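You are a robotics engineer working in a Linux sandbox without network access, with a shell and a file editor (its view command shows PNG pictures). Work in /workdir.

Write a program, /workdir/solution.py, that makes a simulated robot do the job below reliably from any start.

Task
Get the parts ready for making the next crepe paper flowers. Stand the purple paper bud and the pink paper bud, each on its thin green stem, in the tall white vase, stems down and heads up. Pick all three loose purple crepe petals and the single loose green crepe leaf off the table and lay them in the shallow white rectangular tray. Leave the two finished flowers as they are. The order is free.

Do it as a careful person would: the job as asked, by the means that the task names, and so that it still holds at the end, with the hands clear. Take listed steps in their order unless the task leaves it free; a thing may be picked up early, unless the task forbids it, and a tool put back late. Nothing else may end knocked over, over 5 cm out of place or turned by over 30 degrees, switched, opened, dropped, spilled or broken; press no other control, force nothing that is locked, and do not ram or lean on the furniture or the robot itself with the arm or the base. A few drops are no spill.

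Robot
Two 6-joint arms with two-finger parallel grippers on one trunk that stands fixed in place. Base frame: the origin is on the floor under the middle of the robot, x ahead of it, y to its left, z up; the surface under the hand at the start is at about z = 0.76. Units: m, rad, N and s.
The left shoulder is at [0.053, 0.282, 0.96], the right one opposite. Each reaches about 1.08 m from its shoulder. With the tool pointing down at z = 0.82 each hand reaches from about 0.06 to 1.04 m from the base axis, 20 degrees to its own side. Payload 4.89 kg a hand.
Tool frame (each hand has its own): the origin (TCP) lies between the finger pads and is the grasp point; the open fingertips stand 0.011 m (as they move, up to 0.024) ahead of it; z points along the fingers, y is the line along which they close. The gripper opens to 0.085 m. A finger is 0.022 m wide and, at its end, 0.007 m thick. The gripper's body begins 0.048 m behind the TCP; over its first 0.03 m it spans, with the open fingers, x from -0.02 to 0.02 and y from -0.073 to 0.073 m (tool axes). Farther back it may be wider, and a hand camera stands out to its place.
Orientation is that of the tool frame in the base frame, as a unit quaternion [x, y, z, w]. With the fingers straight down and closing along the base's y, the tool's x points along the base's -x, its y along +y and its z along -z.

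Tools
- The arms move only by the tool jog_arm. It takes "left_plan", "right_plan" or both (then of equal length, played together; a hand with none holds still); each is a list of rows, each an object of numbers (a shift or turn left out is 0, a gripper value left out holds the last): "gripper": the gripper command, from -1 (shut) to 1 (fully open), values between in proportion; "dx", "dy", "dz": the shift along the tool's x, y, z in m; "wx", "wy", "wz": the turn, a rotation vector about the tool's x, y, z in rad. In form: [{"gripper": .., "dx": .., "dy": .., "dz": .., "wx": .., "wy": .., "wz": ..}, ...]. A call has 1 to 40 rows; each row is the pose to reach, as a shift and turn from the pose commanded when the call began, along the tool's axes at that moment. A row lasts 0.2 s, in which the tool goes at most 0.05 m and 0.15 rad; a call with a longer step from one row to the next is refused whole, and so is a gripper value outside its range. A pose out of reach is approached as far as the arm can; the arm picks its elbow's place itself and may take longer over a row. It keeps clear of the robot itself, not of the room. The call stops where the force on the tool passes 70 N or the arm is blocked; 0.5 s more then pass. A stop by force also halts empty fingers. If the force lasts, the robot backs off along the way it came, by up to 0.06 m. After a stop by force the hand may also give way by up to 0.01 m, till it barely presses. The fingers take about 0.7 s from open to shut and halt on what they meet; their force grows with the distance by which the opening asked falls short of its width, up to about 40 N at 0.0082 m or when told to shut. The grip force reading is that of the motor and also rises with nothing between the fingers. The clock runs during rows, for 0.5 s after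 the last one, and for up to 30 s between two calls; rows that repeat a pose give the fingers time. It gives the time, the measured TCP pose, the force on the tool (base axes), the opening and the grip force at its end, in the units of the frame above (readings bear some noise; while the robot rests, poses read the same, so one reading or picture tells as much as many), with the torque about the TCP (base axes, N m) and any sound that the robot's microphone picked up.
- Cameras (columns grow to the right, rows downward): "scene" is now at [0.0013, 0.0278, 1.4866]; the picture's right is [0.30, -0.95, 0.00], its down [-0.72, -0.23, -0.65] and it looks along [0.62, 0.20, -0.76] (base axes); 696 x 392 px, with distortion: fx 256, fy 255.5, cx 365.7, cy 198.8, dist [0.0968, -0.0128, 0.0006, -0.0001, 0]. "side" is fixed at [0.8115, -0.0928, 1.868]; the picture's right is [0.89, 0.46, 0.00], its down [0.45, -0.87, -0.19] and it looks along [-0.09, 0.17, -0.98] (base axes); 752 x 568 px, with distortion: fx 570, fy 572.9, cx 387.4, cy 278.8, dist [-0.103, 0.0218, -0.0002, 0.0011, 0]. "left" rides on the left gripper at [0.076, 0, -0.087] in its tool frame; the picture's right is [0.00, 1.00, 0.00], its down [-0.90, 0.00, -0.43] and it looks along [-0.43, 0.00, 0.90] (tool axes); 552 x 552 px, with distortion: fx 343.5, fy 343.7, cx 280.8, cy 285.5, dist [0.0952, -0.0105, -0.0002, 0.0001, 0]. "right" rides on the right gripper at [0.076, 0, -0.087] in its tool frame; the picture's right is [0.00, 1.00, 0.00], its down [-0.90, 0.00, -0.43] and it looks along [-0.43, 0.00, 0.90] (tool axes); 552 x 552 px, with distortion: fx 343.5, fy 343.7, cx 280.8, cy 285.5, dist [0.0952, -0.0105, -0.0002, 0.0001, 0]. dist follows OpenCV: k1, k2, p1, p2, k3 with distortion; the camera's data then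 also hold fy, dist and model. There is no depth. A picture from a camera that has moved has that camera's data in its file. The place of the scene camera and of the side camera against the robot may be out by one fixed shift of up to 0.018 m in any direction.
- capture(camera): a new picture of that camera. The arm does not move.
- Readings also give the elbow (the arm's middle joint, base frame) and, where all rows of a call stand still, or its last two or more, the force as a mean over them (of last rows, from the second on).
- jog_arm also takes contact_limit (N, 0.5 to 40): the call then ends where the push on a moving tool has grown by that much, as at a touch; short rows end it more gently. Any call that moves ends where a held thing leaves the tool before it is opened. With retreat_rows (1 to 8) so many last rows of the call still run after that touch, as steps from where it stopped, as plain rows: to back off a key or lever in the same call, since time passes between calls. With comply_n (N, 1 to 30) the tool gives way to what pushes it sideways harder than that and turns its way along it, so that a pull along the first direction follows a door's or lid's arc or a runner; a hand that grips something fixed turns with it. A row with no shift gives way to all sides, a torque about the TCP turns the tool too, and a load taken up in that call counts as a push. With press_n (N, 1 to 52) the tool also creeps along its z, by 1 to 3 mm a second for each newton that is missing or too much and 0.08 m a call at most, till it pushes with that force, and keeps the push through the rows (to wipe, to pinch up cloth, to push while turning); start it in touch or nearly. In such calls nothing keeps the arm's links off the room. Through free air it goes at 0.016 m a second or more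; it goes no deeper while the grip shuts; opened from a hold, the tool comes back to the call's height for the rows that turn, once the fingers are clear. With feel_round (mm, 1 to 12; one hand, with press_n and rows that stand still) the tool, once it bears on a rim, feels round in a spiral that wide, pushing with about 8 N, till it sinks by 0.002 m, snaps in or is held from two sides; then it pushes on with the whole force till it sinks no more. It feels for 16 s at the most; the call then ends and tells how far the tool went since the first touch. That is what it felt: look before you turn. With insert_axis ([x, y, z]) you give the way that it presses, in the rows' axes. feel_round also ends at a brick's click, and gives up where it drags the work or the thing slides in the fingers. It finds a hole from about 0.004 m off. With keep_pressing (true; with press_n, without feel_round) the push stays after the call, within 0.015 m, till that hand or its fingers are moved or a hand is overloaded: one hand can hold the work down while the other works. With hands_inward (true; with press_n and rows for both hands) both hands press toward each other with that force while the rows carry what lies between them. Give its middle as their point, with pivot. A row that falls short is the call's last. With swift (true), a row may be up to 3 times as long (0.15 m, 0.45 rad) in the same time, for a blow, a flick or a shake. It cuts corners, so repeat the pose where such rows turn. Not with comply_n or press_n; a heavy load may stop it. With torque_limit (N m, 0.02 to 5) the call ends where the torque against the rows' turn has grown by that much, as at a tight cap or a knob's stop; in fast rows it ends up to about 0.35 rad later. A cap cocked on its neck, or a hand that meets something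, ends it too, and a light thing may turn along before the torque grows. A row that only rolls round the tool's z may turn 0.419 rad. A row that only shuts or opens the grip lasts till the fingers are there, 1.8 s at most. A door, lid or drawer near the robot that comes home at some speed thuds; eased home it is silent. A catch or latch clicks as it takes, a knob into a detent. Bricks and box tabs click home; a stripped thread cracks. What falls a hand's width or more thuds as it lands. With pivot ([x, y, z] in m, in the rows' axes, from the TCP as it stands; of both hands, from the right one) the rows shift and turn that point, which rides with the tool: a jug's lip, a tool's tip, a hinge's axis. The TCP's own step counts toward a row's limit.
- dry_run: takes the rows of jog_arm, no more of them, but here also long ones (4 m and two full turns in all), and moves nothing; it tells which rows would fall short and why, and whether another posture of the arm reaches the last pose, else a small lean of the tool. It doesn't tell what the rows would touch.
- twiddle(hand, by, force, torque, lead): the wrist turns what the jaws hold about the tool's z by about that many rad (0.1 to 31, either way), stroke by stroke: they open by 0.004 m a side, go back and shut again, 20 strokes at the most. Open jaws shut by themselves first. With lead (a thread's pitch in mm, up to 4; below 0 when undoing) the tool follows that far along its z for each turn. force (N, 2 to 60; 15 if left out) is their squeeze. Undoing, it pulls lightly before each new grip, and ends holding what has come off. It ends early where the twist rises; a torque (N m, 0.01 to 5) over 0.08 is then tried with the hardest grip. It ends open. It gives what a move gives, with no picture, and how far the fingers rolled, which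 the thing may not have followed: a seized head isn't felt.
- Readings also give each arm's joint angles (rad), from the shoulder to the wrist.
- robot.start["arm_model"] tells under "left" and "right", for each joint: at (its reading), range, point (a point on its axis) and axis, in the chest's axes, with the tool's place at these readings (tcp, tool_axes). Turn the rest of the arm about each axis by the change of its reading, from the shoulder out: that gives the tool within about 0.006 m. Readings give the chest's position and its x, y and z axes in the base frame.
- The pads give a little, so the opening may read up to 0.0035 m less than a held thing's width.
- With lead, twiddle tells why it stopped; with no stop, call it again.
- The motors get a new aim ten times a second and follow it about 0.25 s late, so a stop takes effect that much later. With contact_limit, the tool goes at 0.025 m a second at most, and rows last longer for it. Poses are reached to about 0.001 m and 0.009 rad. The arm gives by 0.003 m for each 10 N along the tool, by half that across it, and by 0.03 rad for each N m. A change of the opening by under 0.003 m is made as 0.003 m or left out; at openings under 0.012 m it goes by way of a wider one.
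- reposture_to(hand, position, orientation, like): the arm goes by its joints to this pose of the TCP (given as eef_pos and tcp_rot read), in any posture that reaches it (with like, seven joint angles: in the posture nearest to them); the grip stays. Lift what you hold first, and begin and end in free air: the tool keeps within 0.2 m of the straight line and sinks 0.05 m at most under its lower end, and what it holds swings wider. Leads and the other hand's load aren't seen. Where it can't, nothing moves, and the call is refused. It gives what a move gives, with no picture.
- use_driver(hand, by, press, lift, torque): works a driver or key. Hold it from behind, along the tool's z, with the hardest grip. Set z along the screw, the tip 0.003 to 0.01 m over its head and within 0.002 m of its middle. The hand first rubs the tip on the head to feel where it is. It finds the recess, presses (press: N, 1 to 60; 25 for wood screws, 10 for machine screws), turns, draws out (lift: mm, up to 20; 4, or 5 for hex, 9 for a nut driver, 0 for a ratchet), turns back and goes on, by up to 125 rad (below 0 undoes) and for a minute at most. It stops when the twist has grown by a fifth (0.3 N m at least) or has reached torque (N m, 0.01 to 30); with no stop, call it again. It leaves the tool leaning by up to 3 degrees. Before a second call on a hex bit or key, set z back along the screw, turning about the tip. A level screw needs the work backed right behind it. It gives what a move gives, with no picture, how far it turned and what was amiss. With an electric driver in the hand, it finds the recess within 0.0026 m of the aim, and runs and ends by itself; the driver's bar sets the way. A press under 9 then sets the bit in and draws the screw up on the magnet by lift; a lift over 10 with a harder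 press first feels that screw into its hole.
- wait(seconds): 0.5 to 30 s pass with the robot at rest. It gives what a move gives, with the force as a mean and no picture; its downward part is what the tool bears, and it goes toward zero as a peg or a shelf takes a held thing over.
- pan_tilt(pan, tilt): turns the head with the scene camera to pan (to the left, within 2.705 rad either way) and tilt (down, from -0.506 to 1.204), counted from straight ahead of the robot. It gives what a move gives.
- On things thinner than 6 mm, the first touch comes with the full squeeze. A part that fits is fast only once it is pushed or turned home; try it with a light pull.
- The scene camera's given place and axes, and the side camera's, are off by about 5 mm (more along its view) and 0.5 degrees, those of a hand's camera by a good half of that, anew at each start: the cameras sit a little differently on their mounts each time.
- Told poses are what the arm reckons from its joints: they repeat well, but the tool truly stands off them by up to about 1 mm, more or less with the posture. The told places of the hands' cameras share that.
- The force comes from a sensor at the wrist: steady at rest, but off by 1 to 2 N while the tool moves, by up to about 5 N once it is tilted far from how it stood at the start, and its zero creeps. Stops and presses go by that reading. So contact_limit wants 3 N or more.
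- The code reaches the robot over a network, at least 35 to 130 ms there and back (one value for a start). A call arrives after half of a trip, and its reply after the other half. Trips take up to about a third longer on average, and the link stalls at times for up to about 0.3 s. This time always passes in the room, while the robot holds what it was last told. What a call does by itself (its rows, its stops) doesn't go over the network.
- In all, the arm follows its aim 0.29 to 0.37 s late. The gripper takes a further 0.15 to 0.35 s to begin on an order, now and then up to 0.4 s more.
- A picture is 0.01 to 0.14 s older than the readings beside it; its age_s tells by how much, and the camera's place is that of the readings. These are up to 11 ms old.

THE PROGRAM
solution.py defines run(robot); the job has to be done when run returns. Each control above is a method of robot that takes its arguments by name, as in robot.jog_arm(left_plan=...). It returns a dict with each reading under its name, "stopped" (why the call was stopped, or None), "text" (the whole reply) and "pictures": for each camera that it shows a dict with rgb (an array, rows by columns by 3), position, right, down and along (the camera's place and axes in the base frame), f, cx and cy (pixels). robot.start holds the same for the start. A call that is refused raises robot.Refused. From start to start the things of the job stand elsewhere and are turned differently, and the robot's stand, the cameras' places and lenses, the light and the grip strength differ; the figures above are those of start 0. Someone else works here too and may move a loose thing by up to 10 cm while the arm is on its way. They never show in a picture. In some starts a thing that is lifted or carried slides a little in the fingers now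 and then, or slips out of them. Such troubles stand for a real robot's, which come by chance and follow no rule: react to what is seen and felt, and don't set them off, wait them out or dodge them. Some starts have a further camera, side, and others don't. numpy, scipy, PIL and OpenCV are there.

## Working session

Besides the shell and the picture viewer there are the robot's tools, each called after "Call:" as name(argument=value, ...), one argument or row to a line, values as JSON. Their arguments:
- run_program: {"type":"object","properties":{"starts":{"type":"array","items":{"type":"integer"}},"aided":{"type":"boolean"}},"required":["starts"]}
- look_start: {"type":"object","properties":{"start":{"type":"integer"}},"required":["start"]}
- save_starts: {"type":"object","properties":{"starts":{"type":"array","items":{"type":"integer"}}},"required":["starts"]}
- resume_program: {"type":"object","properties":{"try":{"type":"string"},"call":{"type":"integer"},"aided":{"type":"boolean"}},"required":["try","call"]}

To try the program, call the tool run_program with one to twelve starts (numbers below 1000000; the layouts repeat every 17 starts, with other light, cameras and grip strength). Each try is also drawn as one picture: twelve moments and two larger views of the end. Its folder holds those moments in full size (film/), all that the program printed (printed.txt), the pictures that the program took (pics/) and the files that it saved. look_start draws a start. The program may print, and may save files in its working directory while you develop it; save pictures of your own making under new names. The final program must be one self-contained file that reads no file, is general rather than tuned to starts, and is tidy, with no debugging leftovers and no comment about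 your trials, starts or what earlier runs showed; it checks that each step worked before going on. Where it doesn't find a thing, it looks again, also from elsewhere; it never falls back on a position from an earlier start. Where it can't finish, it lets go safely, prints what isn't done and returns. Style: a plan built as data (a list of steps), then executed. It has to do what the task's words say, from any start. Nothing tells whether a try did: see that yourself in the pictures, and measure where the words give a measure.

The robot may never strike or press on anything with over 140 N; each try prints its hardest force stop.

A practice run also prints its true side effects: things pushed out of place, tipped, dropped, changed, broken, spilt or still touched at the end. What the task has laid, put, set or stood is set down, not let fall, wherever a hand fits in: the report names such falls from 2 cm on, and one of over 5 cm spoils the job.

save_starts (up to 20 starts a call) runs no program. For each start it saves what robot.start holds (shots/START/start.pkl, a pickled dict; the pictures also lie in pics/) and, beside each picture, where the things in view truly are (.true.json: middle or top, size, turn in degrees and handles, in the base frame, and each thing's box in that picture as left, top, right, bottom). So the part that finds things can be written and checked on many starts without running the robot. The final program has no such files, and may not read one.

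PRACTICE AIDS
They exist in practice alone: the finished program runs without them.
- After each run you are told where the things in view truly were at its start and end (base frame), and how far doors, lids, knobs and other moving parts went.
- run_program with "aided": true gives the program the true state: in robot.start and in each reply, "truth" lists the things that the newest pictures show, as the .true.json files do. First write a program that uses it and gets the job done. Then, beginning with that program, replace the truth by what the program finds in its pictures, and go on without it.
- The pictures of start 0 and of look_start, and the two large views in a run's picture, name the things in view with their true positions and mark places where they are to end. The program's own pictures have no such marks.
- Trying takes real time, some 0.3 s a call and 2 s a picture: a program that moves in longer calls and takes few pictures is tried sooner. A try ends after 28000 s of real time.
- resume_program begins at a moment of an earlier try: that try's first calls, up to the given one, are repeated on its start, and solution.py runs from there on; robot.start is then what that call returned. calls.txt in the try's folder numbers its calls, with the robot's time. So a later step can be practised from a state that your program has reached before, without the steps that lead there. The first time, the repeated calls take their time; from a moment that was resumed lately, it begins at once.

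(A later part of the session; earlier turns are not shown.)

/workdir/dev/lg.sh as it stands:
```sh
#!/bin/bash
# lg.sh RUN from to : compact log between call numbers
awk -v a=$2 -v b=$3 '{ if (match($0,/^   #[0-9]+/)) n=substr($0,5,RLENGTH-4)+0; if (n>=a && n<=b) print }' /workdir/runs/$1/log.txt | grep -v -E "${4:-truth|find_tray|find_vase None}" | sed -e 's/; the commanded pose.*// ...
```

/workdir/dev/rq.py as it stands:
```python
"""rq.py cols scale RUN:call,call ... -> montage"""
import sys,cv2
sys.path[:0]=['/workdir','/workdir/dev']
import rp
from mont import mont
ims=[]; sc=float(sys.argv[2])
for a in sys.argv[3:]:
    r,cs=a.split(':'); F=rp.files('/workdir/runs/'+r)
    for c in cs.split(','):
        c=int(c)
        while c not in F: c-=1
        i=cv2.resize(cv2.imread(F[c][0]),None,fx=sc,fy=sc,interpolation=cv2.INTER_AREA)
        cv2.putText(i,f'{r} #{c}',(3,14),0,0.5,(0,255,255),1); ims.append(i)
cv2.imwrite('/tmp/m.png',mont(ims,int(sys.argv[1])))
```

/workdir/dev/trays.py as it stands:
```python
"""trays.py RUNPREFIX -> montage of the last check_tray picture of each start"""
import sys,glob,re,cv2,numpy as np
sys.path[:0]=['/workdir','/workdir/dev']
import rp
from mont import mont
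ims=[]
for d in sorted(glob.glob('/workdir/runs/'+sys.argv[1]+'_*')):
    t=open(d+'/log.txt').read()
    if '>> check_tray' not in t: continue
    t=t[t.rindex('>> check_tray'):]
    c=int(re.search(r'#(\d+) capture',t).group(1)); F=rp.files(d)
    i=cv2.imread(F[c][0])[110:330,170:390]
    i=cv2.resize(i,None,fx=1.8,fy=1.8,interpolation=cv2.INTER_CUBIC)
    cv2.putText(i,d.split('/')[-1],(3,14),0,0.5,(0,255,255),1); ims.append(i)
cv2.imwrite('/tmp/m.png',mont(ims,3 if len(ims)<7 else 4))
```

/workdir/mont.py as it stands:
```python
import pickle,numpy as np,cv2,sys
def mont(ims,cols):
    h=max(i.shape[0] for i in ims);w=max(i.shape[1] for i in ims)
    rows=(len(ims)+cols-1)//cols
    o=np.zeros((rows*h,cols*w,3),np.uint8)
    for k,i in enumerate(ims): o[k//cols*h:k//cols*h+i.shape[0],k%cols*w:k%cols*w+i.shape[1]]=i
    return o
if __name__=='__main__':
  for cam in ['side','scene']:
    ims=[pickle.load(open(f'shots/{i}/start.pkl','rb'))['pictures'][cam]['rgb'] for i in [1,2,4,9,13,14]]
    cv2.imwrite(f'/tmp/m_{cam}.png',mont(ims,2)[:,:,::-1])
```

Call:
run_program(
  starts=[217,220,222,224,226,229,231,233],
  aided=true,
)

```text
start 217: the program ran to its end; ended at 382 s after 218 calls; force stops 0; side effects: none; picture: runs/025_start217/film.png
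truly, at the start (base frame, m): paper bud middle [0.784, 0.026, 0.767], turned -88.0 degrees; tall vase middle [0.425, -0.149, 0.855], turned -15.0 degrees; paper bud middle [0.825, 0.031, 0.767], turned -91.0 degrees; crepe petal middle [0.737, -0.314, 0.761], its own corners [[0.724, -0.289, 0.762], [0.718, -0.329, 0.762], [0.753, -0.333, 0.762], [0.755, -0.292, 0.762]], 100% lying open; petal tray middle [0.486, 0.072, 0.771], turned -113.0 degrees; crepe petal middle [0.567, -0.068, 0.761], its own corners [[0.541, -0.08, 0.762], [0.581, -0.089, 0.762], [0.587, -0.053, 0.762], [0.546, -0.048, 0.761]], 100% lying open; crepe petal middle [0.663, 0.056, 0.761], its own corners [[0.641, 0.038, 0.762], [0.681, 0.039, 0.762], [0.678, 0.075, 0.762], [0.638, 0.07, 0.761]], 100% lying open; crepe leaf middle [0.5, -0.35, 0.762], its own corners [[0.457, -0.364, 0.76], [0.531, -0.364, 0.76], [0.53, -0.336, 0.766], [0.456, -0.34, 0.766]], 100% lying open; florist wire middle [0.66, 0.303, 0.761]
truly, at the end (base frame, m): paper bud middle [0.42, -0.136, 0.89], turned 134.0 degrees; tall vase middle [0.425, -0.149, 0.855], turned -15.0 degrees; paper bud middle [0.428, -0.143, 0.887], turned 32.0 degrees; crepe petal middle [0.485, 0.014, 0.771], its own corners [[0.464, -0.001, 0.768], [0.504, 0.001, 0.766], [0.498, 0.032, 0.766], [0.459, 0.021, 0.768]], 94% lying open; petal tray middle [0.486, 0.072, 0.771], turned -113.0 degrees; crepe petal middle [0.494, 0.068, 0.777], its own corners [[0.468, 0.066, 0.77], [0.503, 0.046, 0.778], [0.517, 0.075, 0.773], [0.478, 0.087, 0.767]], 94% lying open; crepe petal middle [0.49, 0.104, 0.772], its own corners [[0.516, 0.105, 0.766], [0.481, 0.126, 0.769], [0.469, 0.096, 0.767], [0.509, 0.084, 0.767]], 93% lying open; crepe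 leaf middle [0.487, 0.052, 0.769], its own corners [[0.455, 0.022, 0.77], [0.517, 0.06, 0.779], [0.511, 0.074, 0.773], [0.444, 0.043, 0.767]], 97% lying open
truly, parts that move: glue gun trigger turns from 0 (shut) to 18 (open) degrees: -0 at the start, -0 to -0 on the way, -0 at the end; wire stand turns from 0 (shut) to 95 (open) degrees: 0.1 at the start, 0.1 to 0.1 on the way, 0.1 at the end; glue gun switch turns from -12 (shut) to 12 (open) degrees: -12 at the start, -12 to -12 on the way, -12 at the end; pliers handle turns from 0 (shut) to 24 (open) degrees: 12 at the start, 12 to 12 on the way, 12 at the end; top right bits cabinet drawer slides from 0 (shut) to 94 (open) mm: 0 at the start, 0 to 0 on the way, 0 at the end; second right bits cabinet drawer slides from 0 (shut) to 94 (open) mm: 0 at the start, 0 to 0 on the way, 0 at the end; top third bits cabinet drawer slides from 0 (shut) to 94 (open) mm: 0 at the start, 0 to 0 on the way, 0 at the end; third right bits cabinet drawer slides from 0 (shut) to 94 (open) mm: 0 at the start, 0 to 0 on the way, 0 at the end
The petals and the leaf lie in the tray, and both buds stand in the vase.

start 220: the program ran to its end; ended at 740 s after 454 calls; force stops 0; side effects: none; picture: runs/025_start220/film.png
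truly, at the start (base frame, m): paper bud middle [0.884, 0.026, 0.767], turned -88.0 degrees; tall vase middle [0.678, -0.233, 0.855], turned -157.0 degrees; paper bud middle [0.925, 0.031, 0.767], turned -91.0 degrees; crepe petal middle [0.837, -0.314, 0.761], its own corners [[0.824, -0.289, 0.762], [0.818, -0.329, 0.762], [0.853, -0.333, 0.762], [0.855, -0.292, 0.762]], 100% lying open; petal tray middle [0.418, 0.096, 0.771], turned -62.0 degrees; crepe petal middle [0.667, -0.068, 0.761], its own corners [[0.641, -0.08, 0.762], [0.681, -0.089, 0.762], [0.687, -0.053, 0.762], [0.646, -0.048, 0.761]], 100% lying open; crepe petal middle [0.763, 0.056, 0.761], its own corners [[0.741, 0.038, 0.762], [0.781, 0.039, 0.762], [0.778, 0.075, 0.762], [0.738, 0.07, 0.761]], 100% lying open; crepe leaf middle [0.6, -0.35, 0.762], its own corners [[0.557, -0.364, 0.76], [0.631, -0.364, 0.76], [0.63, -0.336, 0.766], [0.556, -0.34, 0.766]], 100% lying open
truly, at the end (base frame, m): paper bud middle [0.687, -0.226, 0.889], turned 68.0 degrees; tall vase middle [0.678, -0.233, 0.855], turned -157.0 degrees; paper bud middle [0.684, -0.233, 0.887], turned -24.0 degrees; crepe petal middle [0.423, 0.093, 0.777], its own corners [[0.409, 0.072, 0.77], [0.439, 0.1, 0.768], [0.431, 0.108, 0.768], [0.401, 0.081, 0.77]], 51% lying open; petal tray middle [0.418, 0.096, 0.771], turned -62.0 degrees; crepe petal middle [0.392, 0.124, 0.775], its own corners [[0.408, 0.146, 0.774], [0.37, 0.13, 0.774], [0.385, 0.103, 0.767], [0.418, 0.127, 0.768]], 91% lying open; crepe petal middle [0.425, 0.061, 0.772], its own corners [[0.442, 0.08, 0.767], [0.403, 0.068, 0.768], [0.418, 0.04, 0.766], [0.452, 0.062, 0.768]], 90% lying open; crepe leaf middle [0.408, 0.169, 0.78], its own corners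 [[0.384, 0.131, 0.771], [0.439, 0.178, 0.782], [0.42, 0.195, 0.793], [0.371, 0.141, 0.78]], 96% lying open
truly, parts that move: glue gun switch turns from -12 (shut) to 12 (open) degrees: -12 at the start, -12 to -12 on the way, -12 at the end; glue gun trigger turns from 0 (shut) to 18 (open) degrees: -0 at the start, -0 to -0 on the way, -0 at the end; wire stand turns from 0 (shut) to 95 (open) degrees: 0.1 at the start, 0.1 to 0.1 on the way, 0.1 at the end; top right bits cabinet drawer slides from 0 (shut) to 94 (open) mm: 0 at the start, 0 to 0 on the way, 0 at the end; second right bits cabinet drawer slides from 0 (shut) to 94 (open) mm: 0 at the start, 0 to 0 on the way, 0 at the end
petal: the tray does not stay in its place
petal: the tray does not stay in its place
purple bud: chaos
The petals and the leaf lie in the tray, and both buds stand in the vase.

start 222: the program ran to its end; ended at 619 s after 366 calls; force stops 0; side effects: none; picture: runs/025_start222/film.png
truly, at the start (base frame, m): paper bud middle [0.884, -0.024, 0.767], turned -88.0 degrees; tall vase middle [0.66, -0.251, 0.855], turned -66.0 degrees; paper bud middle [0.925, -0.019, 0.767], turned -91.0 degrees; crepe petal middle [0.837, -0.364, 0.761], its own corners [[0.824, -0.339, 0.762], [0.818, -0.379, 0.762], [0.853, -0.383, 0.762], [0.855, -0.342, 0.762]], 100% lying open; petal tray middle [0.537, 0.05, 0.771], turned -5.0 degrees; crepe petal middle [0.667, -0.118, 0.761], its own corners [[0.641, -0.129, 0.762], [0.681, -0.139, 0.762], [0.687, -0.103, 0.762], [0.646, -0.098, 0.761]], 100% lying open; crepe petal middle [0.763, 0.006, 0.761], its own corners [[0.741, -0.012, 0.762], [0.781, -0.01, 0.762], [0.778, 0.025, 0.762], [0.738, 0.02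, 0.761]], 100% lying open; crepe leaf middle [0.6, -0.4, 0.762], its own corners [[0.557, -0.414, 0.76], [0.631, -0.413, 0.76], [0.63, -0.386, 0.766], [0.557, -0.39, 0.766]], 100% lying open
truly, at the end (base frame, m): paper bud middle [0.661, -0.257, 0.887], turned -62.0 degrees; tall vase middle [0.66, -0.251, 0.855], turned -65.0 degrees; paper bud middle [0.653, -0.244, 0.889], turned 158.0 degrees; crepe petal middle [0.537, 0.053, 0.782], its own corners [[0.531, 0.078, 0.785], [0.525, 0.041, 0.768], [0.546, 0.039, 0.768], [0.549, 0.076, 0.785]], 68% lying open; petal tray middle [0.537, 0.05, 0.771], turned -5.0 degrees; crepe petal middle [0.566, 0.037, 0.778], its own corners [[0.561, 0.064, 0.779], [0.547, 0.027, 0.769], [0.578, 0.018, 0.771], [0.583, 0.057, 0.78]], 91% lying open; crepe petal middle [0.499, 0.061, 0.776], its own corners [[0.507, 0.035, 0.777], [0.518, 0.074, 0.772], [0.486, 0.077, 0.765], [0.486, 0.037, 0.774]], 89% lying open; crepe leaf middle [0.539, 0.045, 0.77], its own corners [[0.498, 0.028, 0.765], [0.571, 0.037, 0.772], [0.568, 0.059, 0.776], [0.495, 0.052, 0.769]], 100% lying open
truly, parts that move: glue gun switch turns from -12 (shut) to 12 (open) degrees: -12 at the start, -12 to -12 on the way, -12 at the end; glue gun trigger turns from 0 (shut) to 18 (open) degrees: -0 at the start, -0 to -0 on the way, -0 at the end; wire stand turns from 0 (shut) to 95 (open) degrees: 0.1 at the start, 0.1 to 0.1 on the way, 0.1 at the end; pliers handle turns from 0 (shut) to 24 (open) degrees: 12 at the start, 12 to 12 on the way, 12 at the end; top right bits cabinet drawer slides from 0 (shut) to 94 (open) mm: 0 at the start, 0 to 0 on the way, 0 at the end; second right bits cabinet drawer slides from 0 (shut) to 94 (open)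 mm: 0 at the start, 0 to 0 on the way, 0 at the end; top third bits cabinet drawer slides from 0 (shut) to 94 (open) mm: 0 at the start, 0 to 0 on the way, 0 at the end; bottom right bits cabinet drawer slides from 0 (shut) to 94 (open) mm: 0 at the start, 0 to 0 on the way, 0 at the end
leaf: the right hand has no free way
petal: the petal is not between the fingers
pink bud: chaos
The petals and the leaf lie in the tray, and both buds stand in the vase.

start 224: the program ran to its end; ended at 401 s after 244 calls; force stops 0; side effects: none; picture: runs/025_start224/film.png
truly, at the start (base frame, m): paper bud middle [0.884, 0.076, 0.767], turned -88.0 degrees; tall vase middle [0.784, -0.054, 0.855], turned 74.0 degrees; paper bud middle [0.925, 0.081, 0.767], turned -91.0 degrees; crepe petal middle [0.837, -0.264, 0.761], its own corners [[0.824, -0.239, 0.762], [0.818, -0.279, 0.762], [0.853, -0.283, 0.762], [0.855, -0.242, 0.762]], 100% lying open; petal tray middle [0.449, 0.13, 0.771], turned 52.0 degrees; crepe petal middle [0.667, -0.018, 0.761], its own corners [[0.641, -0.03, 0.762], [0.681, -0.039, 0.762], [0.687, -0.003, 0.762], [0.646, 0.002, 0.761]], 100% lying open; crepe petal middle [0.763, 0.106, 0.761], its own corners [[0.741, 0.088, 0.762], [0.781, 0.089, 0.762], [0.778, 0.125, 0.762], [0.738, 0.12, 0.761]], 100% lying open; crepe leaf middle [0.6, -0.3, 0.762], its own corners [[0.557, -0.314, 0.76], [0.631, -0.314, 0.76], [0.63, -0.286, 0.766], [0.556, -0.29, 0.766]], 100% lying open
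truly, at the end (base frame, m): paper bud middle [0.783, -0.048, 0.887], turned 83.0 degrees; tall vase middle [0.784, -0.054, 0.855], turned 74.0 degrees; paper bud middle [0.8, -0.048, 0.891], turned 68.0 degrees; crepe petal middle [0.431, 0.093, 0.772], its own corners [[0.405, 0.092, 0.768], [0.44, 0.072, 0.767], [0.452, 0.102, 0.766], [0.413, 0.113, 0.769]], 93% lying open; petal tray middle [0.451, 0.128, 0.771], turned 51.0 degrees; crepe petal middle [0.455, 0.117, 0.779], its own corners [[0.432, 0.129, 0.774], [0.455, 0.095, 0.77], [0.478, 0.115, 0.775], [0.448, 0.142, 0.777]], 90% lying open; crepe petal middle [0.468, 0.162, 0.771], its own corners [[0.493, 0.153, 0.768], [0.468, 0.185, 0.767], [0.445, 0.161, 0.766], [0.477, 0.137, 0.768]], 93% lying open; crepe leaf middle [0.44, 0.115, 0.769], its own corners [[0.401, 0.095, 0.764], [0.474, 0.109, 0.768], [0.469, 0.133, 0.773], [0.396, 0.119, 0.77]], 100% lying open
truly, parts that move: glue gun switch turns from -12 (shut) to 12 (open) degrees: -12 at the start, -12 to -12 on the way, -12 at the end; glue gun trigger turns from 0 (shut) to 18 (open) degrees: -0 at the start, -0 to -0 on the way, -0 at the end; wire stand turns from 0 (shut) to 95 (open) degrees: 0.1 at the start, 0.1 to 0.1 on the way, 0.1 at the end; top right bits cabinet drawer slides from 0 (shut) to 94 (open) mm: 0 at the start, 0 to 0 on the way, 0 at the end; second right bits cabinet drawer slides from 0 (shut) to 94 (open) mm: 0 at the start, 0 to 0 on the way, 0 at the end; top third bits cabinet drawer slides from 0 (shut) to 94 (open) mm: 0 at the start, 0 to 0 on the way, 0 at the end
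The petals and the leaf lie in the tray, and both buds stand in the vase.

start 226: the program ran to its end; ended at 518 s after 298 calls; force stops 0; side effects: none; picture: runs/025_start226/film.png
truly, at the start (base frame, m): paper bud middle [0.834, 0.176, 0.767], turned -88.0 degrees; tall vase middle [0.657, -0.103, 0.855], turned -37.0 degrees; paper bud middle [0.875, 0.181, 0.767], turned -91.0 degrees; crepe petal middle [0.787, -0.164, 0.761], its own corners [[0.774, -0.139, 0.762], [0.768, -0.179, 0.762], [0.803, -0.183, 0.762], [0.805, -0.142, 0.762]], 100% lying open; petal tray middle [0.417, 0.156, 0.771], turned -35.0 degrees; crepe petal middle [0.617, 0.082, 0.761], its own corners [[0.591, 0.071, 0.762], [0.631, 0.061, 0.762], [0.637, 0.097, 0.762], [0.596, 0.102, 0.761]], 100% lying open; crepe petal middle [0.713, 0.206, 0.761], its own corners [[0.691, 0.188, 0.762], [0.731, 0.19, 0.762], [0.728, 0.225, 0.762], [0.688, 0.22, 0.761]], 100% lying open; crepe leaf middle [0.55, -0.2, 0.762], its own corners [[0.507, -0.214, 0.76], [0.581, -0.213, 0.76], [0.58, -0.186, 0.766], [0.507, -0.19, 0.766]], 100% lying open
truly, at the end (base frame, m): paper bud middle [0.667, -0.095, 0.889], turned 74.0 degrees; tall vase middle [0.657, -0.103, 0.855], turned -37.0 degrees; paper bud middle [0.664, -0.107, 0.888], turned 19.0 degrees; crepe petal middle [0.385, 0.171, 0.776], its own corners [[0.396, 0.194, 0.769], [0.363, 0.171, 0.767], [0.383, 0.147, 0.776], [0.411, 0.177, 0.775]], 92% lying open; petal tray middle [0.417, 0.156, 0.771], turned -35.0 degrees; crepe petal middle [0.426, 0.141, 0.777], its own corners [[0.42, 0.166, 0.773], [0.407, 0.128, 0.77], [0.44, 0.122, 0.773], [0.443, 0.163, 0.777]], 96% lying open; crepe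 petal middle [0.463, 0.14, 0.772], its own corners [[0.455, 0.115, 0.766], [0.486, 0.141, 0.769], [0.462, 0.164, 0.769], [0.437, 0.131, 0.767]], 98% lying open; crepe leaf middle [0.436, 0.154, 0.767], its own corners [[0.393, 0.144, 0.769], [0.466, 0.14, 0.765], [0.466, 0.167, 0.771], [0.393, 0.163, 0.775]], 100% lying open
truly, parts that move: glue gun trigger turns from 0 (shut) to 18 (open) degrees: -0 at the start, -0 to -0 on the way, -0 at the end; glue gun switch turns from -12 (shut) to 12 (open) degrees: -12 at the start, -12 to -12 on the way, -12 at the end; wire stand turns from 0 (shut) to 95 (open) degrees: 0.1 at the start, 0.1 to 0.1 on the way, 0.1 at the end; top right bits cabinet drawer slides from 0 (shut) to 94 (open) mm: 0 at the start, 0 to 0 on the way, 0 at the end; second right bits cabinet drawer slides from 0 (shut) to 94 (open) mm: 0 at the start, 0 to 0 on the way, 0 at the end; third right bits cabinet drawer slides from 0 (shut) to 94 (open) mm: 0 at the start, 0 to 0 on the way, 0 at the end
purple bud: chaos
The petals and the leaf lie in the tray, and both buds stand in the vase.

start 229: the program ran to its end; ended at 413 s after 241 calls; force stops 0; side effects: none; picture: runs/025_start229/film.png
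truly, at the start (base frame, m): paper bud middle [0.834, 0.126, 0.767], turned -88.0 degrees; tall vase middle [0.673, -0.144, 0.855], turned -45.0 degrees; paper bud middle [0.875, 0.131, 0.767], turned -91.0 degrees; crepe petal middle [0.787, -0.214, 0.761], its own corners [[0.774, -0.189, 0.762], [0.768, -0.229, 0.762], [0.803, -0.233, 0.762], [0.805, -0.192, 0.762]], 100% lying open; petal tray middle [0.555, 0.212, 0.771], turned 25.0 degrees; crepe petal middle [0.617, 0.032, 0.761], its own corners [[0.591, 0.021, 0.762], [0.631, 0.011, 0.762], [0.637, 0.047, 0.762], [0.596, 0.052, 0.761]], 100% lying open; crepe petal middle [0.713, 0.156, 0.761], its own corners [[0.691, 0.138, 0.762], [0.731, 0.14, 0.762], [0.728, 0.175, 0.762], [0.688, 0.17, 0.761]], 100% lying open; crepe leaf middle [0.55, -0.25, 0.762], its own corners [[0.507, -0.264, 0.76], [0.581, -0.263, 0.76], [0.58, -0.236, 0.766], [0.507, -0.24, 0.766]], 100% lying open
truly, at the end (base frame, m): paper bud middle [0.684, -0.137, 0.889], turned 70.0 degrees; tall vase middle [0.673, -0.144, 0.855], turned -45.0 degrees; paper bud middle [0.679, -0.145, 0.887], turned -18.0 degrees; crepe petal middle [0.581, 0.223, 0.769], its own corners [[0.565, 0.246, 0.766], [0.565, 0.205, 0.766], [0.599, 0.208, 0.766], [0.592, 0.248, 0.765]], 100% lying open; petal tray middle [0.555, 0.212, 0.771], turned 25.0 degrees; crepe petal middle [0.582, 0.229, 0.777], its own corners [[0.556, 0.226, 0.775], [0.592, 0.208, 0.774], [0.602, 0.24, 0.771], [0.563, 0.248, 0.776]], 95% lying open; crepe petal middle [0.511, 0.211, 0.772], its own corners [[0.523, 0.188, 0.768], [0.526, 0.229, 0.768], [0.494, 0.226, 0.766], [0.501, 0.186, 0.768]], 93% lying open; crepe leaf middle [0.539, 0.219, 0.768], its own corners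 [[0.525, 0.177, 0.769], [0.566, 0.238, 0.774], [0.546, 0.252, 0.767], [0.505, 0.191, 0.765]], 100% lying open
truly, parts that move: glue gun switch turns from -12 (shut) to 12 (open) degrees: -12 at the start, -12 to -12 on the way, -12 at the end; glue gun trigger turns from 0 (shut) to 18 (open) degrees: -0 at the start, -0 to -0 on the way, -0 at the end; wire stand turns from 0 (shut) to 95 (open) degrees: 0.1 at the start, 0.1 to 0.1 on the way, 0.1 at the end; pliers handle turns from 0 (shut) to 24 (open) degrees: 12 at the start, 12 to 12 on the way, 12 at the end; top right bits cabinet drawer slides from 0 (shut) to 94 (open) mm: 0 at the start, 0 to 0 on the way, 0 at the end; second right bits cabinet drawer slides from 0 (shut) to 94 (open) mm: 0 at the start, 0 to 0 on the way, 0 at the end; third right bits cabinet drawer slides from 0 (shut) to 94 (open) mm: 0 at the start, 0 to 0 on the way, 0 at the end
The petals and the leaf lie in the tray, and both buds stand in the vase.

start 231: the program ran to its end; ended at 492 s after 284 calls; force stops 0; side effects: none; picture: runs/025_start231/film.png
truly, at the start (base frame, m): paper bud middle [0.834, 0.126, 0.767], turned -88.0 degrees; tall vase middle [0.726, -0.331, 0.855], turned -104.0 degrees; paper bud middle [0.875, 0.131, 0.767], turned -91.0 degrees; crepe petal middle [0.787, -0.214, 0.761], its own corners [[0.774, -0.189, 0.762], [0.768, -0.229, 0.762], [0.803, -0.233, 0.762], [0.805, -0.192, 0.762]], 100% lying open; petal tray middle [0.482, -0.087, 0.771], turned 77.0 degrees; crepe petal middle [0.617, 0.032, 0.761], its own corners [[0.591, 0.021, 0.762], [0.631, 0.011, 0.762], [0.637, 0.047, 0.762], [0.596, 0.052, 0.761]], 100% lying open; crepe petal middle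 [0.713, 0.156, 0.761], its own corners [[0.691, 0.138, 0.762], [0.731, 0.14, 0.762], [0.728, 0.175, 0.762], [0.688, 0.17, 0.761]], 100% lying open; crepe leaf middle [0.55, -0.25, 0.762], its own corners [[0.507, -0.264, 0.76], [0.581, -0.263, 0.76], [0.58, -0.236, 0.766], [0.507, -0.24, 0.766]], 100% lying open
truly, at the end (base frame, m): paper bud middle [0.732, -0.323, 0.888], turned 84.0 degrees; tall vase middle [0.727, -0.331, 0.855], turned -103.0 degrees; paper bud middle [0.731, -0.341, 0.889], turned -51.0 degrees; crepe petal middle [0.477, -0.047, 0.771], its own corners [[0.503, -0.04, 0.768], [0.463, -0.029, 0.766], [0.459, -0.06, 0.767], [0.499, -0.061, 0.768]], 93% lying open; petal tray middle [0.482, -0.087, 0.771], turned 77.0 degrees; crepe petal middle [0.465, -0.093, 0.775], its own corners [[0.487, -0.078, 0.774], [0.448, -0.081, 0.765], [0.454, -0.112, 0.768], [0.491, -0.099, 0.778]], 90% lying open; crepe petal middle [0.487, -0.127, 0.773], its own corners [[0.463, -0.137, 0.767], [0.503, -0.144, 0.768], [0.505, -0.111, 0.771], [0.464, -0.113, 0.769]], 96% lying open; crepe leaf middle [0.487, -0.095, 0.768], its own corners [[0.467, -0.135, 0.767], [0.516, -0.081, 0.772], [0.498, -0.063, 0.77], [0.448, -0.118, 0.767]], 100% lying open
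truly, parts that move: glue gun switch turns from -12 (shut) to 12 (open) degrees: -12 at the start, -12 to -12 on the way, -12 at the end; glue gun trigger turns from 0 (shut) to 18 (open) degrees: -0 at the start, -0 to -0 on the way, -0 at the end; pliers handle turns from 0 (shut) to 24 (open) degrees: 12 at the start, 12 to 12 on the way, 12 at the end; wire stand turns from 0 (shut) to 95 (open) degrees: 0.1 at the start, 0.1 to 0.1 on the way, 0.1 at the end; top right bits cabinet drawer slides from 0 (shut) to 94 (open) mm: 0 at the start, 0 to 0 on the way, 0 at the end; second right bits cabinet drawer slides from 0 (shut) to 94 (open) mm: 0 at the start, 0 to 0 on the way, 0 at the end; top third bits cabinet drawer slides from 0 (shut) to 94 (open) mm: 0 at the start, 0 to 0 on the way, 0 at the end; third right bits cabinet drawer slides from 0 (shut) to 94 (open) mm: 0 at the start, 0 to 0 on the way, 0 at the end
purple bud: chaos
The petals and the leaf lie in the tray, and both buds stand in the vase.

start 233: the program ran to its end; ended at 383 s after 230 calls; force stops 0; side effects: none; picture: runs/025_start233/film.png
truly, at the start (base frame, m): paper bud middle [0.884, 0.076, 0.767], turned -88.0 degrees; tall vase middle [0.68, -0.151, 0.855], turned 149.0 degrees; paper bud middle [0.925, 0.081, 0.767], turned -91.0 degrees; crepe petal middle [0.837, -0.264, 0.761], its own corners [[0.824, -0.239, 0.762], [0.818, -0.279, 0.762], [0.853, -0.283, 0.762], [0.855, -0.242, 0.762]], 100% lying open; petal tray middle [0.427, 0.141, 0.771], turned 22.0 degrees; crepe petal middle [0.667, -0.018, 0.761], its own corners [[0.641, -0.03, 0.762], [0.681, -0.039, 0.762], [0.687, -0.003, 0.762], [0.646, 0.002, 0.761]], 100% lying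 open; crepe petal middle [0.763, 0.106, 0.761], its own corners [[0.741, 0.088, 0.762], [0.781, 0.089, 0.762], [0.778, 0.125, 0.762], [0.738, 0.12, 0.761]], 100% lying open; crepe leaf middle [0.6, -0.3, 0.762], its own corners [[0.557, -0.314, 0.76], [0.631, -0.314, 0.76], [0.63, -0.286, 0.766], [0.556, -0.29, 0.766]], 100% lying open
truly, at the end (base frame, m): paper bud middle [0.687, -0.15, 0.887], turned 40.0 degrees; tall vase middle [0.68, -0.151, 0.855], turned 149.0 degrees; paper bud middle [0.683, -0.159, 0.887], turned -15.0 degrees; crepe petal middle [0.42, 0.134, 0.771], its own corners [[0.41, 0.159, 0.771], [0.403, 0.119, 0.765], [0.435, 0.117, 0.765], [0.433, 0.158, 0.77]], 97% lying open; petal tray middle [0.427, 0.141, 0.771], turned 22.0 degrees; crepe petal middle [0.463, 0.143, 0.772], its own corners [[0.446, 0.164, 0.768], [0.452, 0.123, 0.766], [0.483, 0.131, 0.767], [0.467, 0.169, 0.768]], 95% lying open; crepe petal middle [0.369, 0.141, 0.774], its own corners [[0.395, 0.135, 0.776], [0.367, 0.163, 0.767], [0.349, 0.137, 0.764], [0.383, 0.118, 0.775]], 89% lying open; crepe leaf middle [0.415, 0.147, 0.77], its own corners [[0.402, 0.106, 0.765], [0.441, 0.169, 0.771], [0.42, 0.181, 0.774], [0.381, 0.119, 0.769]], 100% lying open
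truly, parts that move: glue gun switch turns from -12 (shut) to 12 (open) degrees: -12 at the start, -12 to -12 on the way, -12 at the end; glue gun trigger turns from 0 (shut) to 18 (open) degrees: -0 at the start, -0 to -0 on the way, -0 at the end; wire stand turns from 0 (shut) to 95 (open) degrees: 0.1 at the start, 0.1 to 0.1 on the way, 0.1 at the end; pliers handle turns from 0 (shut) to 24 (open) degrees: 12 at the start, 12 to 12 on the way, 12 at the end; top right bits cabinet drawer slides from 0 (shut) to 94 (open) mm: 0 at the start, 0 to 0 on the way, 0 at the end; second right bits cabinet drawer slides from 0 (shut) to 94 (open) mm: 0 at the start, 0 to 0 on the way, 0 at the end; third right bits cabinet drawer slides from 0 (shut) to 94 (open) mm: 0 at the start, 0 to 0 on the way, 0 at the end
The petals and the leaf lie in the tray, and both buds stand in the vase.
```

```bash
cd /workdir; grep -E "CHAOS|FAILED|find_tray|lay_piece|plan_laying|set_down|covered|camera error|capture" runs/025_start220/log.txt | sed -e 's/np.float64//' | awk '/capture/{c=$1;next}{print c,$0}' | head -70 | cut -c1-150; python dev/trays.py 025
```

```text
#8   = find_tray Tray(middle=array([0.418, 0.092, 0.76 ]), yaw=(-1.0895574287564276)) (0.8s)
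#11   = find_tray Tray(middle=array([0.418, 0.092, 0.76 ]), yaw=(-1.0895574287564276)) (0.1s)
#14   = find_tray Tray(middle=array([0.419, 0.096, 0.76 ]), yaw=(-1.0895574287564276)) (0.1s)
#14   camera error left [-0.0018  0.001   0.    ]
#17   = find_tray Tray(middle=array([0.419, 0.095, 0.76 ]), yaw=(-1.0895574287564276)) (0.1s)
#20   = find_tray Tray(middle=array([0.417, 0.096, 0.76 ]), yaw=(-1.0895574287564276)) (0.1s)
#20   camera error right [-0.0011  0.0001  0.    ]
#28   = find_tray Tray(middle=array([0.421, 0.093, 0.76 ]), yaw=(-1.0895574287564276)) (0.3s)
#28 CHAOS thing [ 0.0361 -0.0033  0.    ]
#41 >> lay_piece [., right, leaf]
#41   = plan_laying Pose([0.3647 0.1233 0.792 ],x[ 0.92 -0.4   0.  ],z[ 0.  0. -1.]) (0.0s)
#48 >> set_down [., right, Pose([0.3647 0.1233 0.792 ],x[ 0.92 -0.4   0.  ],z[ 0.  0. -1.]), 0.02]
#54   = find_tray Tray(middle=array([0.419, 0.095, 0.76 ]), yaw=(-1.0895574287564276)) (0.1s)
#54   covered {'leaf': np.float32(0.69)}
#65 CHAOS tray [-0.0115 -0.0834  0.    ]
#65 >> lay_piece [., right, petal]
#65   = plan_laying Pose([0.3512 0.0173 0.792 ],x[0.9  0.43 0.  ],z[ 0.  0. -1.]) (0.0s)
#74   = find_tray Tray(middle=array([0.4195, 0.0946, 0.76  ]), yaw=(-1.108064261682025)) (0.1s)
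#74   = plan_laying Pose([0.4418 0.1436 0.792 ],x[-0.96 -0.27  0.  ],z[ 0.  0. -1.]) (0.0s)
#82   = find_tray Tray(middle=array([0.4195, 0.0946, 0.76  ]), yaw=(-1.098064261682025)) (0.1s)
#82   = plan_laying Pose([0.4412 0.1441 0.792 ],x[-0.95 -0.31  0.  ],z[ 0.  0. -1.]) (0.0s)
#87 >> set_down [., right, Pose([0.4412 0.1441 0.792 ],x[-0.95 -0.31  0.  ],z[ 0.  0. -1.]), 0.02]
#93   = find_tray Tray(middle=array([0.4175, 0.0956, 0.76  ]), yaw=(-1.078064261682025)) (0.1s)
#93   covered {'leaf': np.float32(0.69), 'petal': np.float32(0.74)}
#104 CHAOS tray [-0.0143  0.049   0.    ]
#104 >> lay_piece [., left, petal]
#104   = plan_laying Pose([0.3819 0.0934 0.792 ],x[0.88 0.47 0.  ],z[ 0.  0. -1.]) (0.0s)
#112   = find_tray Tray(middle=array([0.4192, 0.0946, 0.76  ]), yaw=(-1.0856057938061368)) (0.1s)
#112   = plan_laying Pose([0.473  0.0825 0.792 ],x[-0.87 -0.49  0.  ],z[ 0.  0. -1.]) (0.0s)
#120   = find_tray Tray(middle=array([0.4172, 0.0936, 0.76  ]), yaw=(-1.0756057938061367)) (0.1s)
#120   = plan_laying Pose([0.4726 0.076  0.792 ],x[-1.    0.06  0.  ],z[ 0.  0. -1.]) (0.0s)
#125 >> set_down [., left, Pose([0.4726 0.076  0.792 ],x[-1.    0.06  0.  ],z[ 0.  0. -1.]), 0.02]
#131   = find_tray Tray(middle=array([0.4182, 0.0946, 0.76  ]), yaw=(-1.0756057938061367)) (0.1s)
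#131   covered {'leaf': np.float32(0.69), 'petal': np.float32(1.49)}
#154 >> lay_piece [., right, petal]
#154   = plan_laying Pose([0.4545 0.1155 0.792 ],x[-0.82 -0.57  0.  ],z[ 0.  0. -1.]) (0.0s)
#163   = find_tray Tray(middle=array([0.4152, 0.0956, 0.76  ]), yaw=(-1.0756057938061367)) (0.1s)
#163   = plan_laying Pose([0.4513 0.1168 0.792 ],x[-0.8  -0.59  0.  ],z[ 0.  0. -1.]) (0.0s)
#171   = find_tray Tray(middle=array([0.4172, 0.0966, 0.76  ]), yaw=(-1.0856057938061368)) (0.1s)
#171   = plan_laying Pose([0.4538 0.1172 0.792 ],x[-0.83 -0.56  0.  ],z[ 0.  0. -1.]) (0.0s)
#179   = find_tray Tray(middle=array([0.4162, 0.0976, 0.76  ]), yaw=(-1.0856057938061368)) (0.1s)
#179   = plan_laying Pose([0.4527 0.1182 0.792 ],x[-0.83 -0.56  0.  ],z[ 0.  0. -1.]) (0.0s)
#187   = find_tray Tray(middle=array([0.4162, 0.0966, 0.76  ]), yaw=(-1.0856057938061368)) (0.1s)
#187   = plan_laying Pose([0.4525 0.1175 0.792 ],x[-0.81 -0.59  0.  ],z[ 0.  0. -1.]) (0.0s)
#195   = find_tray Tray(middle=array([0.4162, 0.0966, 0.76  ]), yaw=(-1.0656057938061367)) (0.1s)
#195 !! FAILED Failed('the tray does not stay in its place')
#198 >> set_down [., right, Pose([ 0.52  -0.18   0.787],x[-0.71 -0.71  0.  ],z[-0. -0. -1.]), 0.02]
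#214   = find_tray Tray(middle=array([0.4202, 0.0926, 0.76  ]), yaw=(-1.0756057938061367)) (0.3s)
#214 CHAOS thing [-0.0196  0.0738  0.    ]
#226 >> lay_piece [., right, petal]
#226   = plan_laying Pose([0.3831 0.0729 0.792 ],x[0.89 0.45 0.  ],z[ 0.  0. -1.]) (0.0s)
#236   = find_tray Tray(middle=array([0.4182, 0.0956, 0.76  ]), yaw=(-1.0856057938061368)) (0.1s)
#236   = plan_laying Pose([0.4558 0.1143 0.792 ],x[-0.92 -0.39  0.  ],z[ 0.  0. -1.]) (0.0s)
#244   = find_tray Tray(middle=array([0.4182, 0.0956, 0.76  ]), yaw=(-1.0856057938061368)) (0.1s)
#244   = plan_laying Pose([0.4558 0.1141 0.792 ],x[-0.93 -0.37  0.  ],z[ 0.  0. -1.]) (0.0s)
#252   = find_tray Tray(middle=array([0.4182, 0.0956, 0.76  ]), yaw=(-1.0856057938061368)) (0.1s)
#252   = plan_laying Pose([0.4558 0.1141 0.792 ],x[-0.93 -0.37  0.  ],z[ 0.  0. -1.]) (0.0s)
#260   = find_tray Tray(middle=array([0.4182, 0.0956, 0.76  ]), yaw=(-1.0856057938061368)) (0.1s)
#260   = plan_laying Pose([0.4559 0.114  0.792 ],x[-0.93 -0.36  0.  ],z[ 0.  0. -1.]) (0.0s)
#268   = find_tray Tray(middle=array([0.4182, 0.0956, 0.76  ]), yaw=(-1.0756057938061367)) (0.1s)
#268 !! FAILED Failed('the tray does not stay in its place')
#271 >> set_down [., right, Pose([0.64  0.02  0.787],x[-0.71 -0.71  0.  ],z[-0. -0. -1.]), 0.02]
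#285   = find_tray Tray(middle=array([0.4192, 0.0926, 0.76  ]), yaw=(-1.0756057938061367)) (0.3s)
#297 CHAOS tray [-0.0257  0.0222  0.    ]
#297 >> lay_piece [., right, petal]
#297   = plan_laying Pose([0.4239 0.1437 0.792 ],x[-0.75 -0.66  0.  ],z[ 0.  0. -1.]) (0.0s)
#305   = find_tray Tray(middle=array([0.4154, 0.0958, 0.76  ]), yaw=(-1.0530624409159057)) (0.1s)
#305   = plan_laying Pose([0.449  0.1199 0.792 ],x[-0.6 -0.8  0. ],z[ 0.  0. -1.]) (0.0s)
#310 >> set_down [., right, Pose([0.449  0.1199 0.792 ],x[-0.6 -0.8  0. ],z[ 0.  0. -1.]), 0.02]
#316   = find_tray Tray(middle=array([0.4174, 0.0948, 0.76  ]), yaw=(-1.0730624409159057)) (0.1s)
```

View /tmp/m.png

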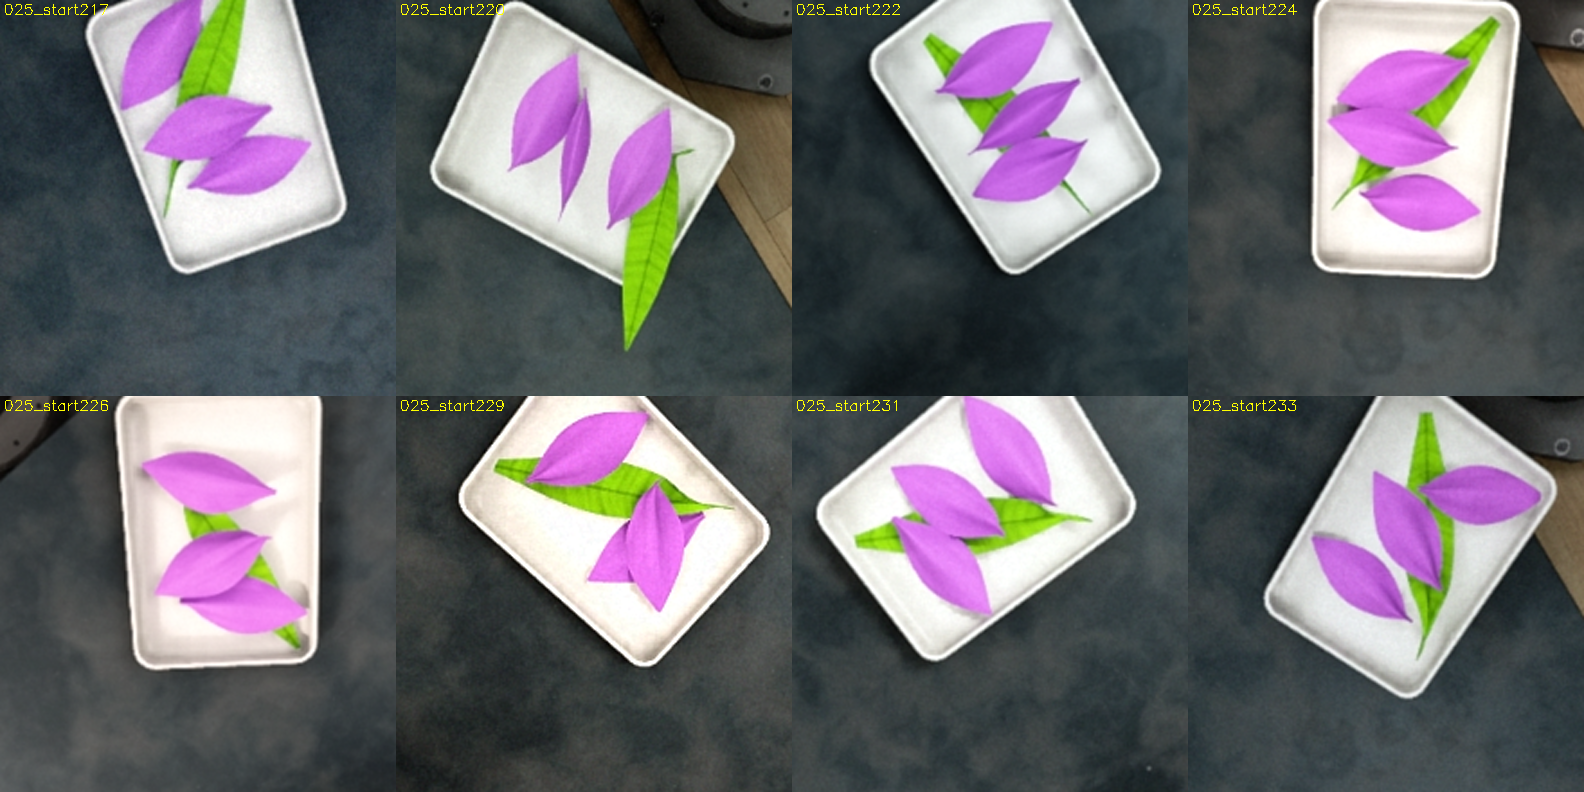

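```bash
cd /workdir; dev/lg.sh 025_start220 33 54 "truth (?!crepe leaf)|find_vase" | grep -v "truth [^c]\|truth cr[ua]\|crepe petal" | cut -c1-150; python dev/rq.py 3 0.66 025_start220:41,46,48,54,160,79,117,233,241
```

```text
   #33 right 2 rows  t 63.0 [0.467, -0.3538, 0.8882] gap 0.0363 F [0.1, 0.2, 0.4] 
   #34 right 2 rows  t 64.2 [0.5269, -0.3528, 0.8872] gap 0.0363 F [-0.3, -0.2, 0.1] 
   #35 capture right
        truth crepe leaf [0.6, -0.35, 0.762] {'lies_open': 1.0}
>> land [., right, Pose([ 0.5268 -0.3535  0.783 ],x[0.99 0.15 0.  ],z[-0. -0. -1.])]
   #36 right 4 rows  t 65.8 [0.5272, -0.3534, 0.7995] gap 0.0363 F [-0.1, -0.5, 0.6] 
   #37 right 6 rows {'contact_limit': 3} t 67.6 [0.5279, -0.3534, 0.7827] gap 0.0363 F [-0.2, -0.3, 1.2] stopped in row 6 (right hand): touch
>> pinch [., right, leaf]
   #38 right 2 rows {'press_n': 4} t 70.1 [0.5267, -0.3534, 0.7842] gap 0.0015 F [-0.4, -0.7, 4.3] 
   #39 right 4 rows {'contact_limit': 10} t 71.6 [0.5271, -0.3533, 0.8001] gap 0.0015 F [0.3, 0.3, -0.2] 
>> lift [., right]
   #40 right 6 rows  t 73.5 [0.5262, -0.3536, 0.9052] gap 0.0015 F [-0.4, 0.1, -0.5] 
>> check_piece [., right]
   #41 capture right
        truth crepe leaf [0.597, -0.348, 0.894] {'lies_open': 0.96}
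  = find_held_piece 0.09522608085627772 (0.0s)
>> lay_piece [., right, leaf]
  = plan_laying Pose([0.3647 0.1233 0.792 ],x[ 0.92 -0.4   0.  ],z[ 0.  0. -1.]) (0.0s)
   #42 right 4 rows  t 75.3 [0.4837, -0.396, 1.0007] gap 0.0015 F [-0.1, 0.1, 0.2] 
   #43 right 22 rows  t 80.4 [0.4621, -0.2006, 0.9991] gap 0.0015 F [-0.3, -0.5, 0.1] 
   #44 right 22 rows  t 85.5 [0.439, -0.007, 0.9994] gap 0.0015 F [-0.4, -0.6, 0.1] 
   #45 right 5 rows  t 87.2 [0.4409, -0.0078, 0.83] gap 0.0015 F [0.2, -0.4, 0.6] 
>> check_piece [., right]
   #46 capture right
        truth crepe leaf [0.501, 0.018, 0.806] {'lies_open': 0.5}
  = find_held_piece -0.7914039634314449 (0.0s)
   #47 right 7 rows  t 89.5 [0.364, 0.1228, 0.8293] gap 0.0015 F [-0.2, -0.4, 0.4] 
   #48 capture right
        truth crepe leaf [0.424, 0.149, 0.805] {'lies_open': 0.49}
  = find_held_piece -0.7957768793556886 (0.0s)
>> set_down [., right, Pose([0.3647 0.1233 0.792 ],x[ 0.92 -0.4   0.  ],z[ 0.  0. -1.]), 0.02]
   #49 right 1 rows  t 90.5 [0.365, 0.123, 0.8121] gap 0.0015 F [-0.2, -0.3, 1.2] 
   #50 right 5 rows {'contact_limit': 3} t 92.2 [0.3649, 0.1238, 0.7924] gap 0.0015 F [-0.1, -0.3, 0.5] 
>> let_go [., right, 0.02]
   #51 right 1 rows  t 93.5 [0.365, 0.1239, 0.7924] gap 0.0196 F [-0.1, 0.3, 0.4] 
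>> lift [., right]
   #52 right 6 rows  t 95.4 [0.3645, 0.1238, 0.898] gap 0.0196 F [0.1, 0.1, 0.1] 
>> check_tray [., right, leaf]
>> look_at_tray [., right]
   #53 right 14 rows  t 99.0 [0.4422, 0.1356, 1.1025] gap 0.0851 F [-0.7, -0.3, -0.1] 
   #54 capture right
        truth crepe leaf [0.421, 0.156, 0.78] {'lies_open': 1.0}
  = find_tray Tray(middle=array([0.419, 0.095, 0.76 ]), yaw=np.float64(-1.0895574287564276)) (0.1s)
  = look_at_tray . (0.2s)
  covered {'leaf': np.float32(0.69)}
  = attempt True (2.8s)
>> attempt [., [lay_in_tray, petal]]
>> lay_in_tray [., petal]
>> next_loose [., petal]
  = next_loose Piece([ 0.668 -0.072],170deg,89x47) (0.0s)
>> take_piece [., right, petal, Piece([ 0.668 -0.072],170deg,89x47)]
>> look_closer [., right, petal, Piece([ 0.668 -0.072],170deg,89x47)]grep: warning: ? at start of expression
```

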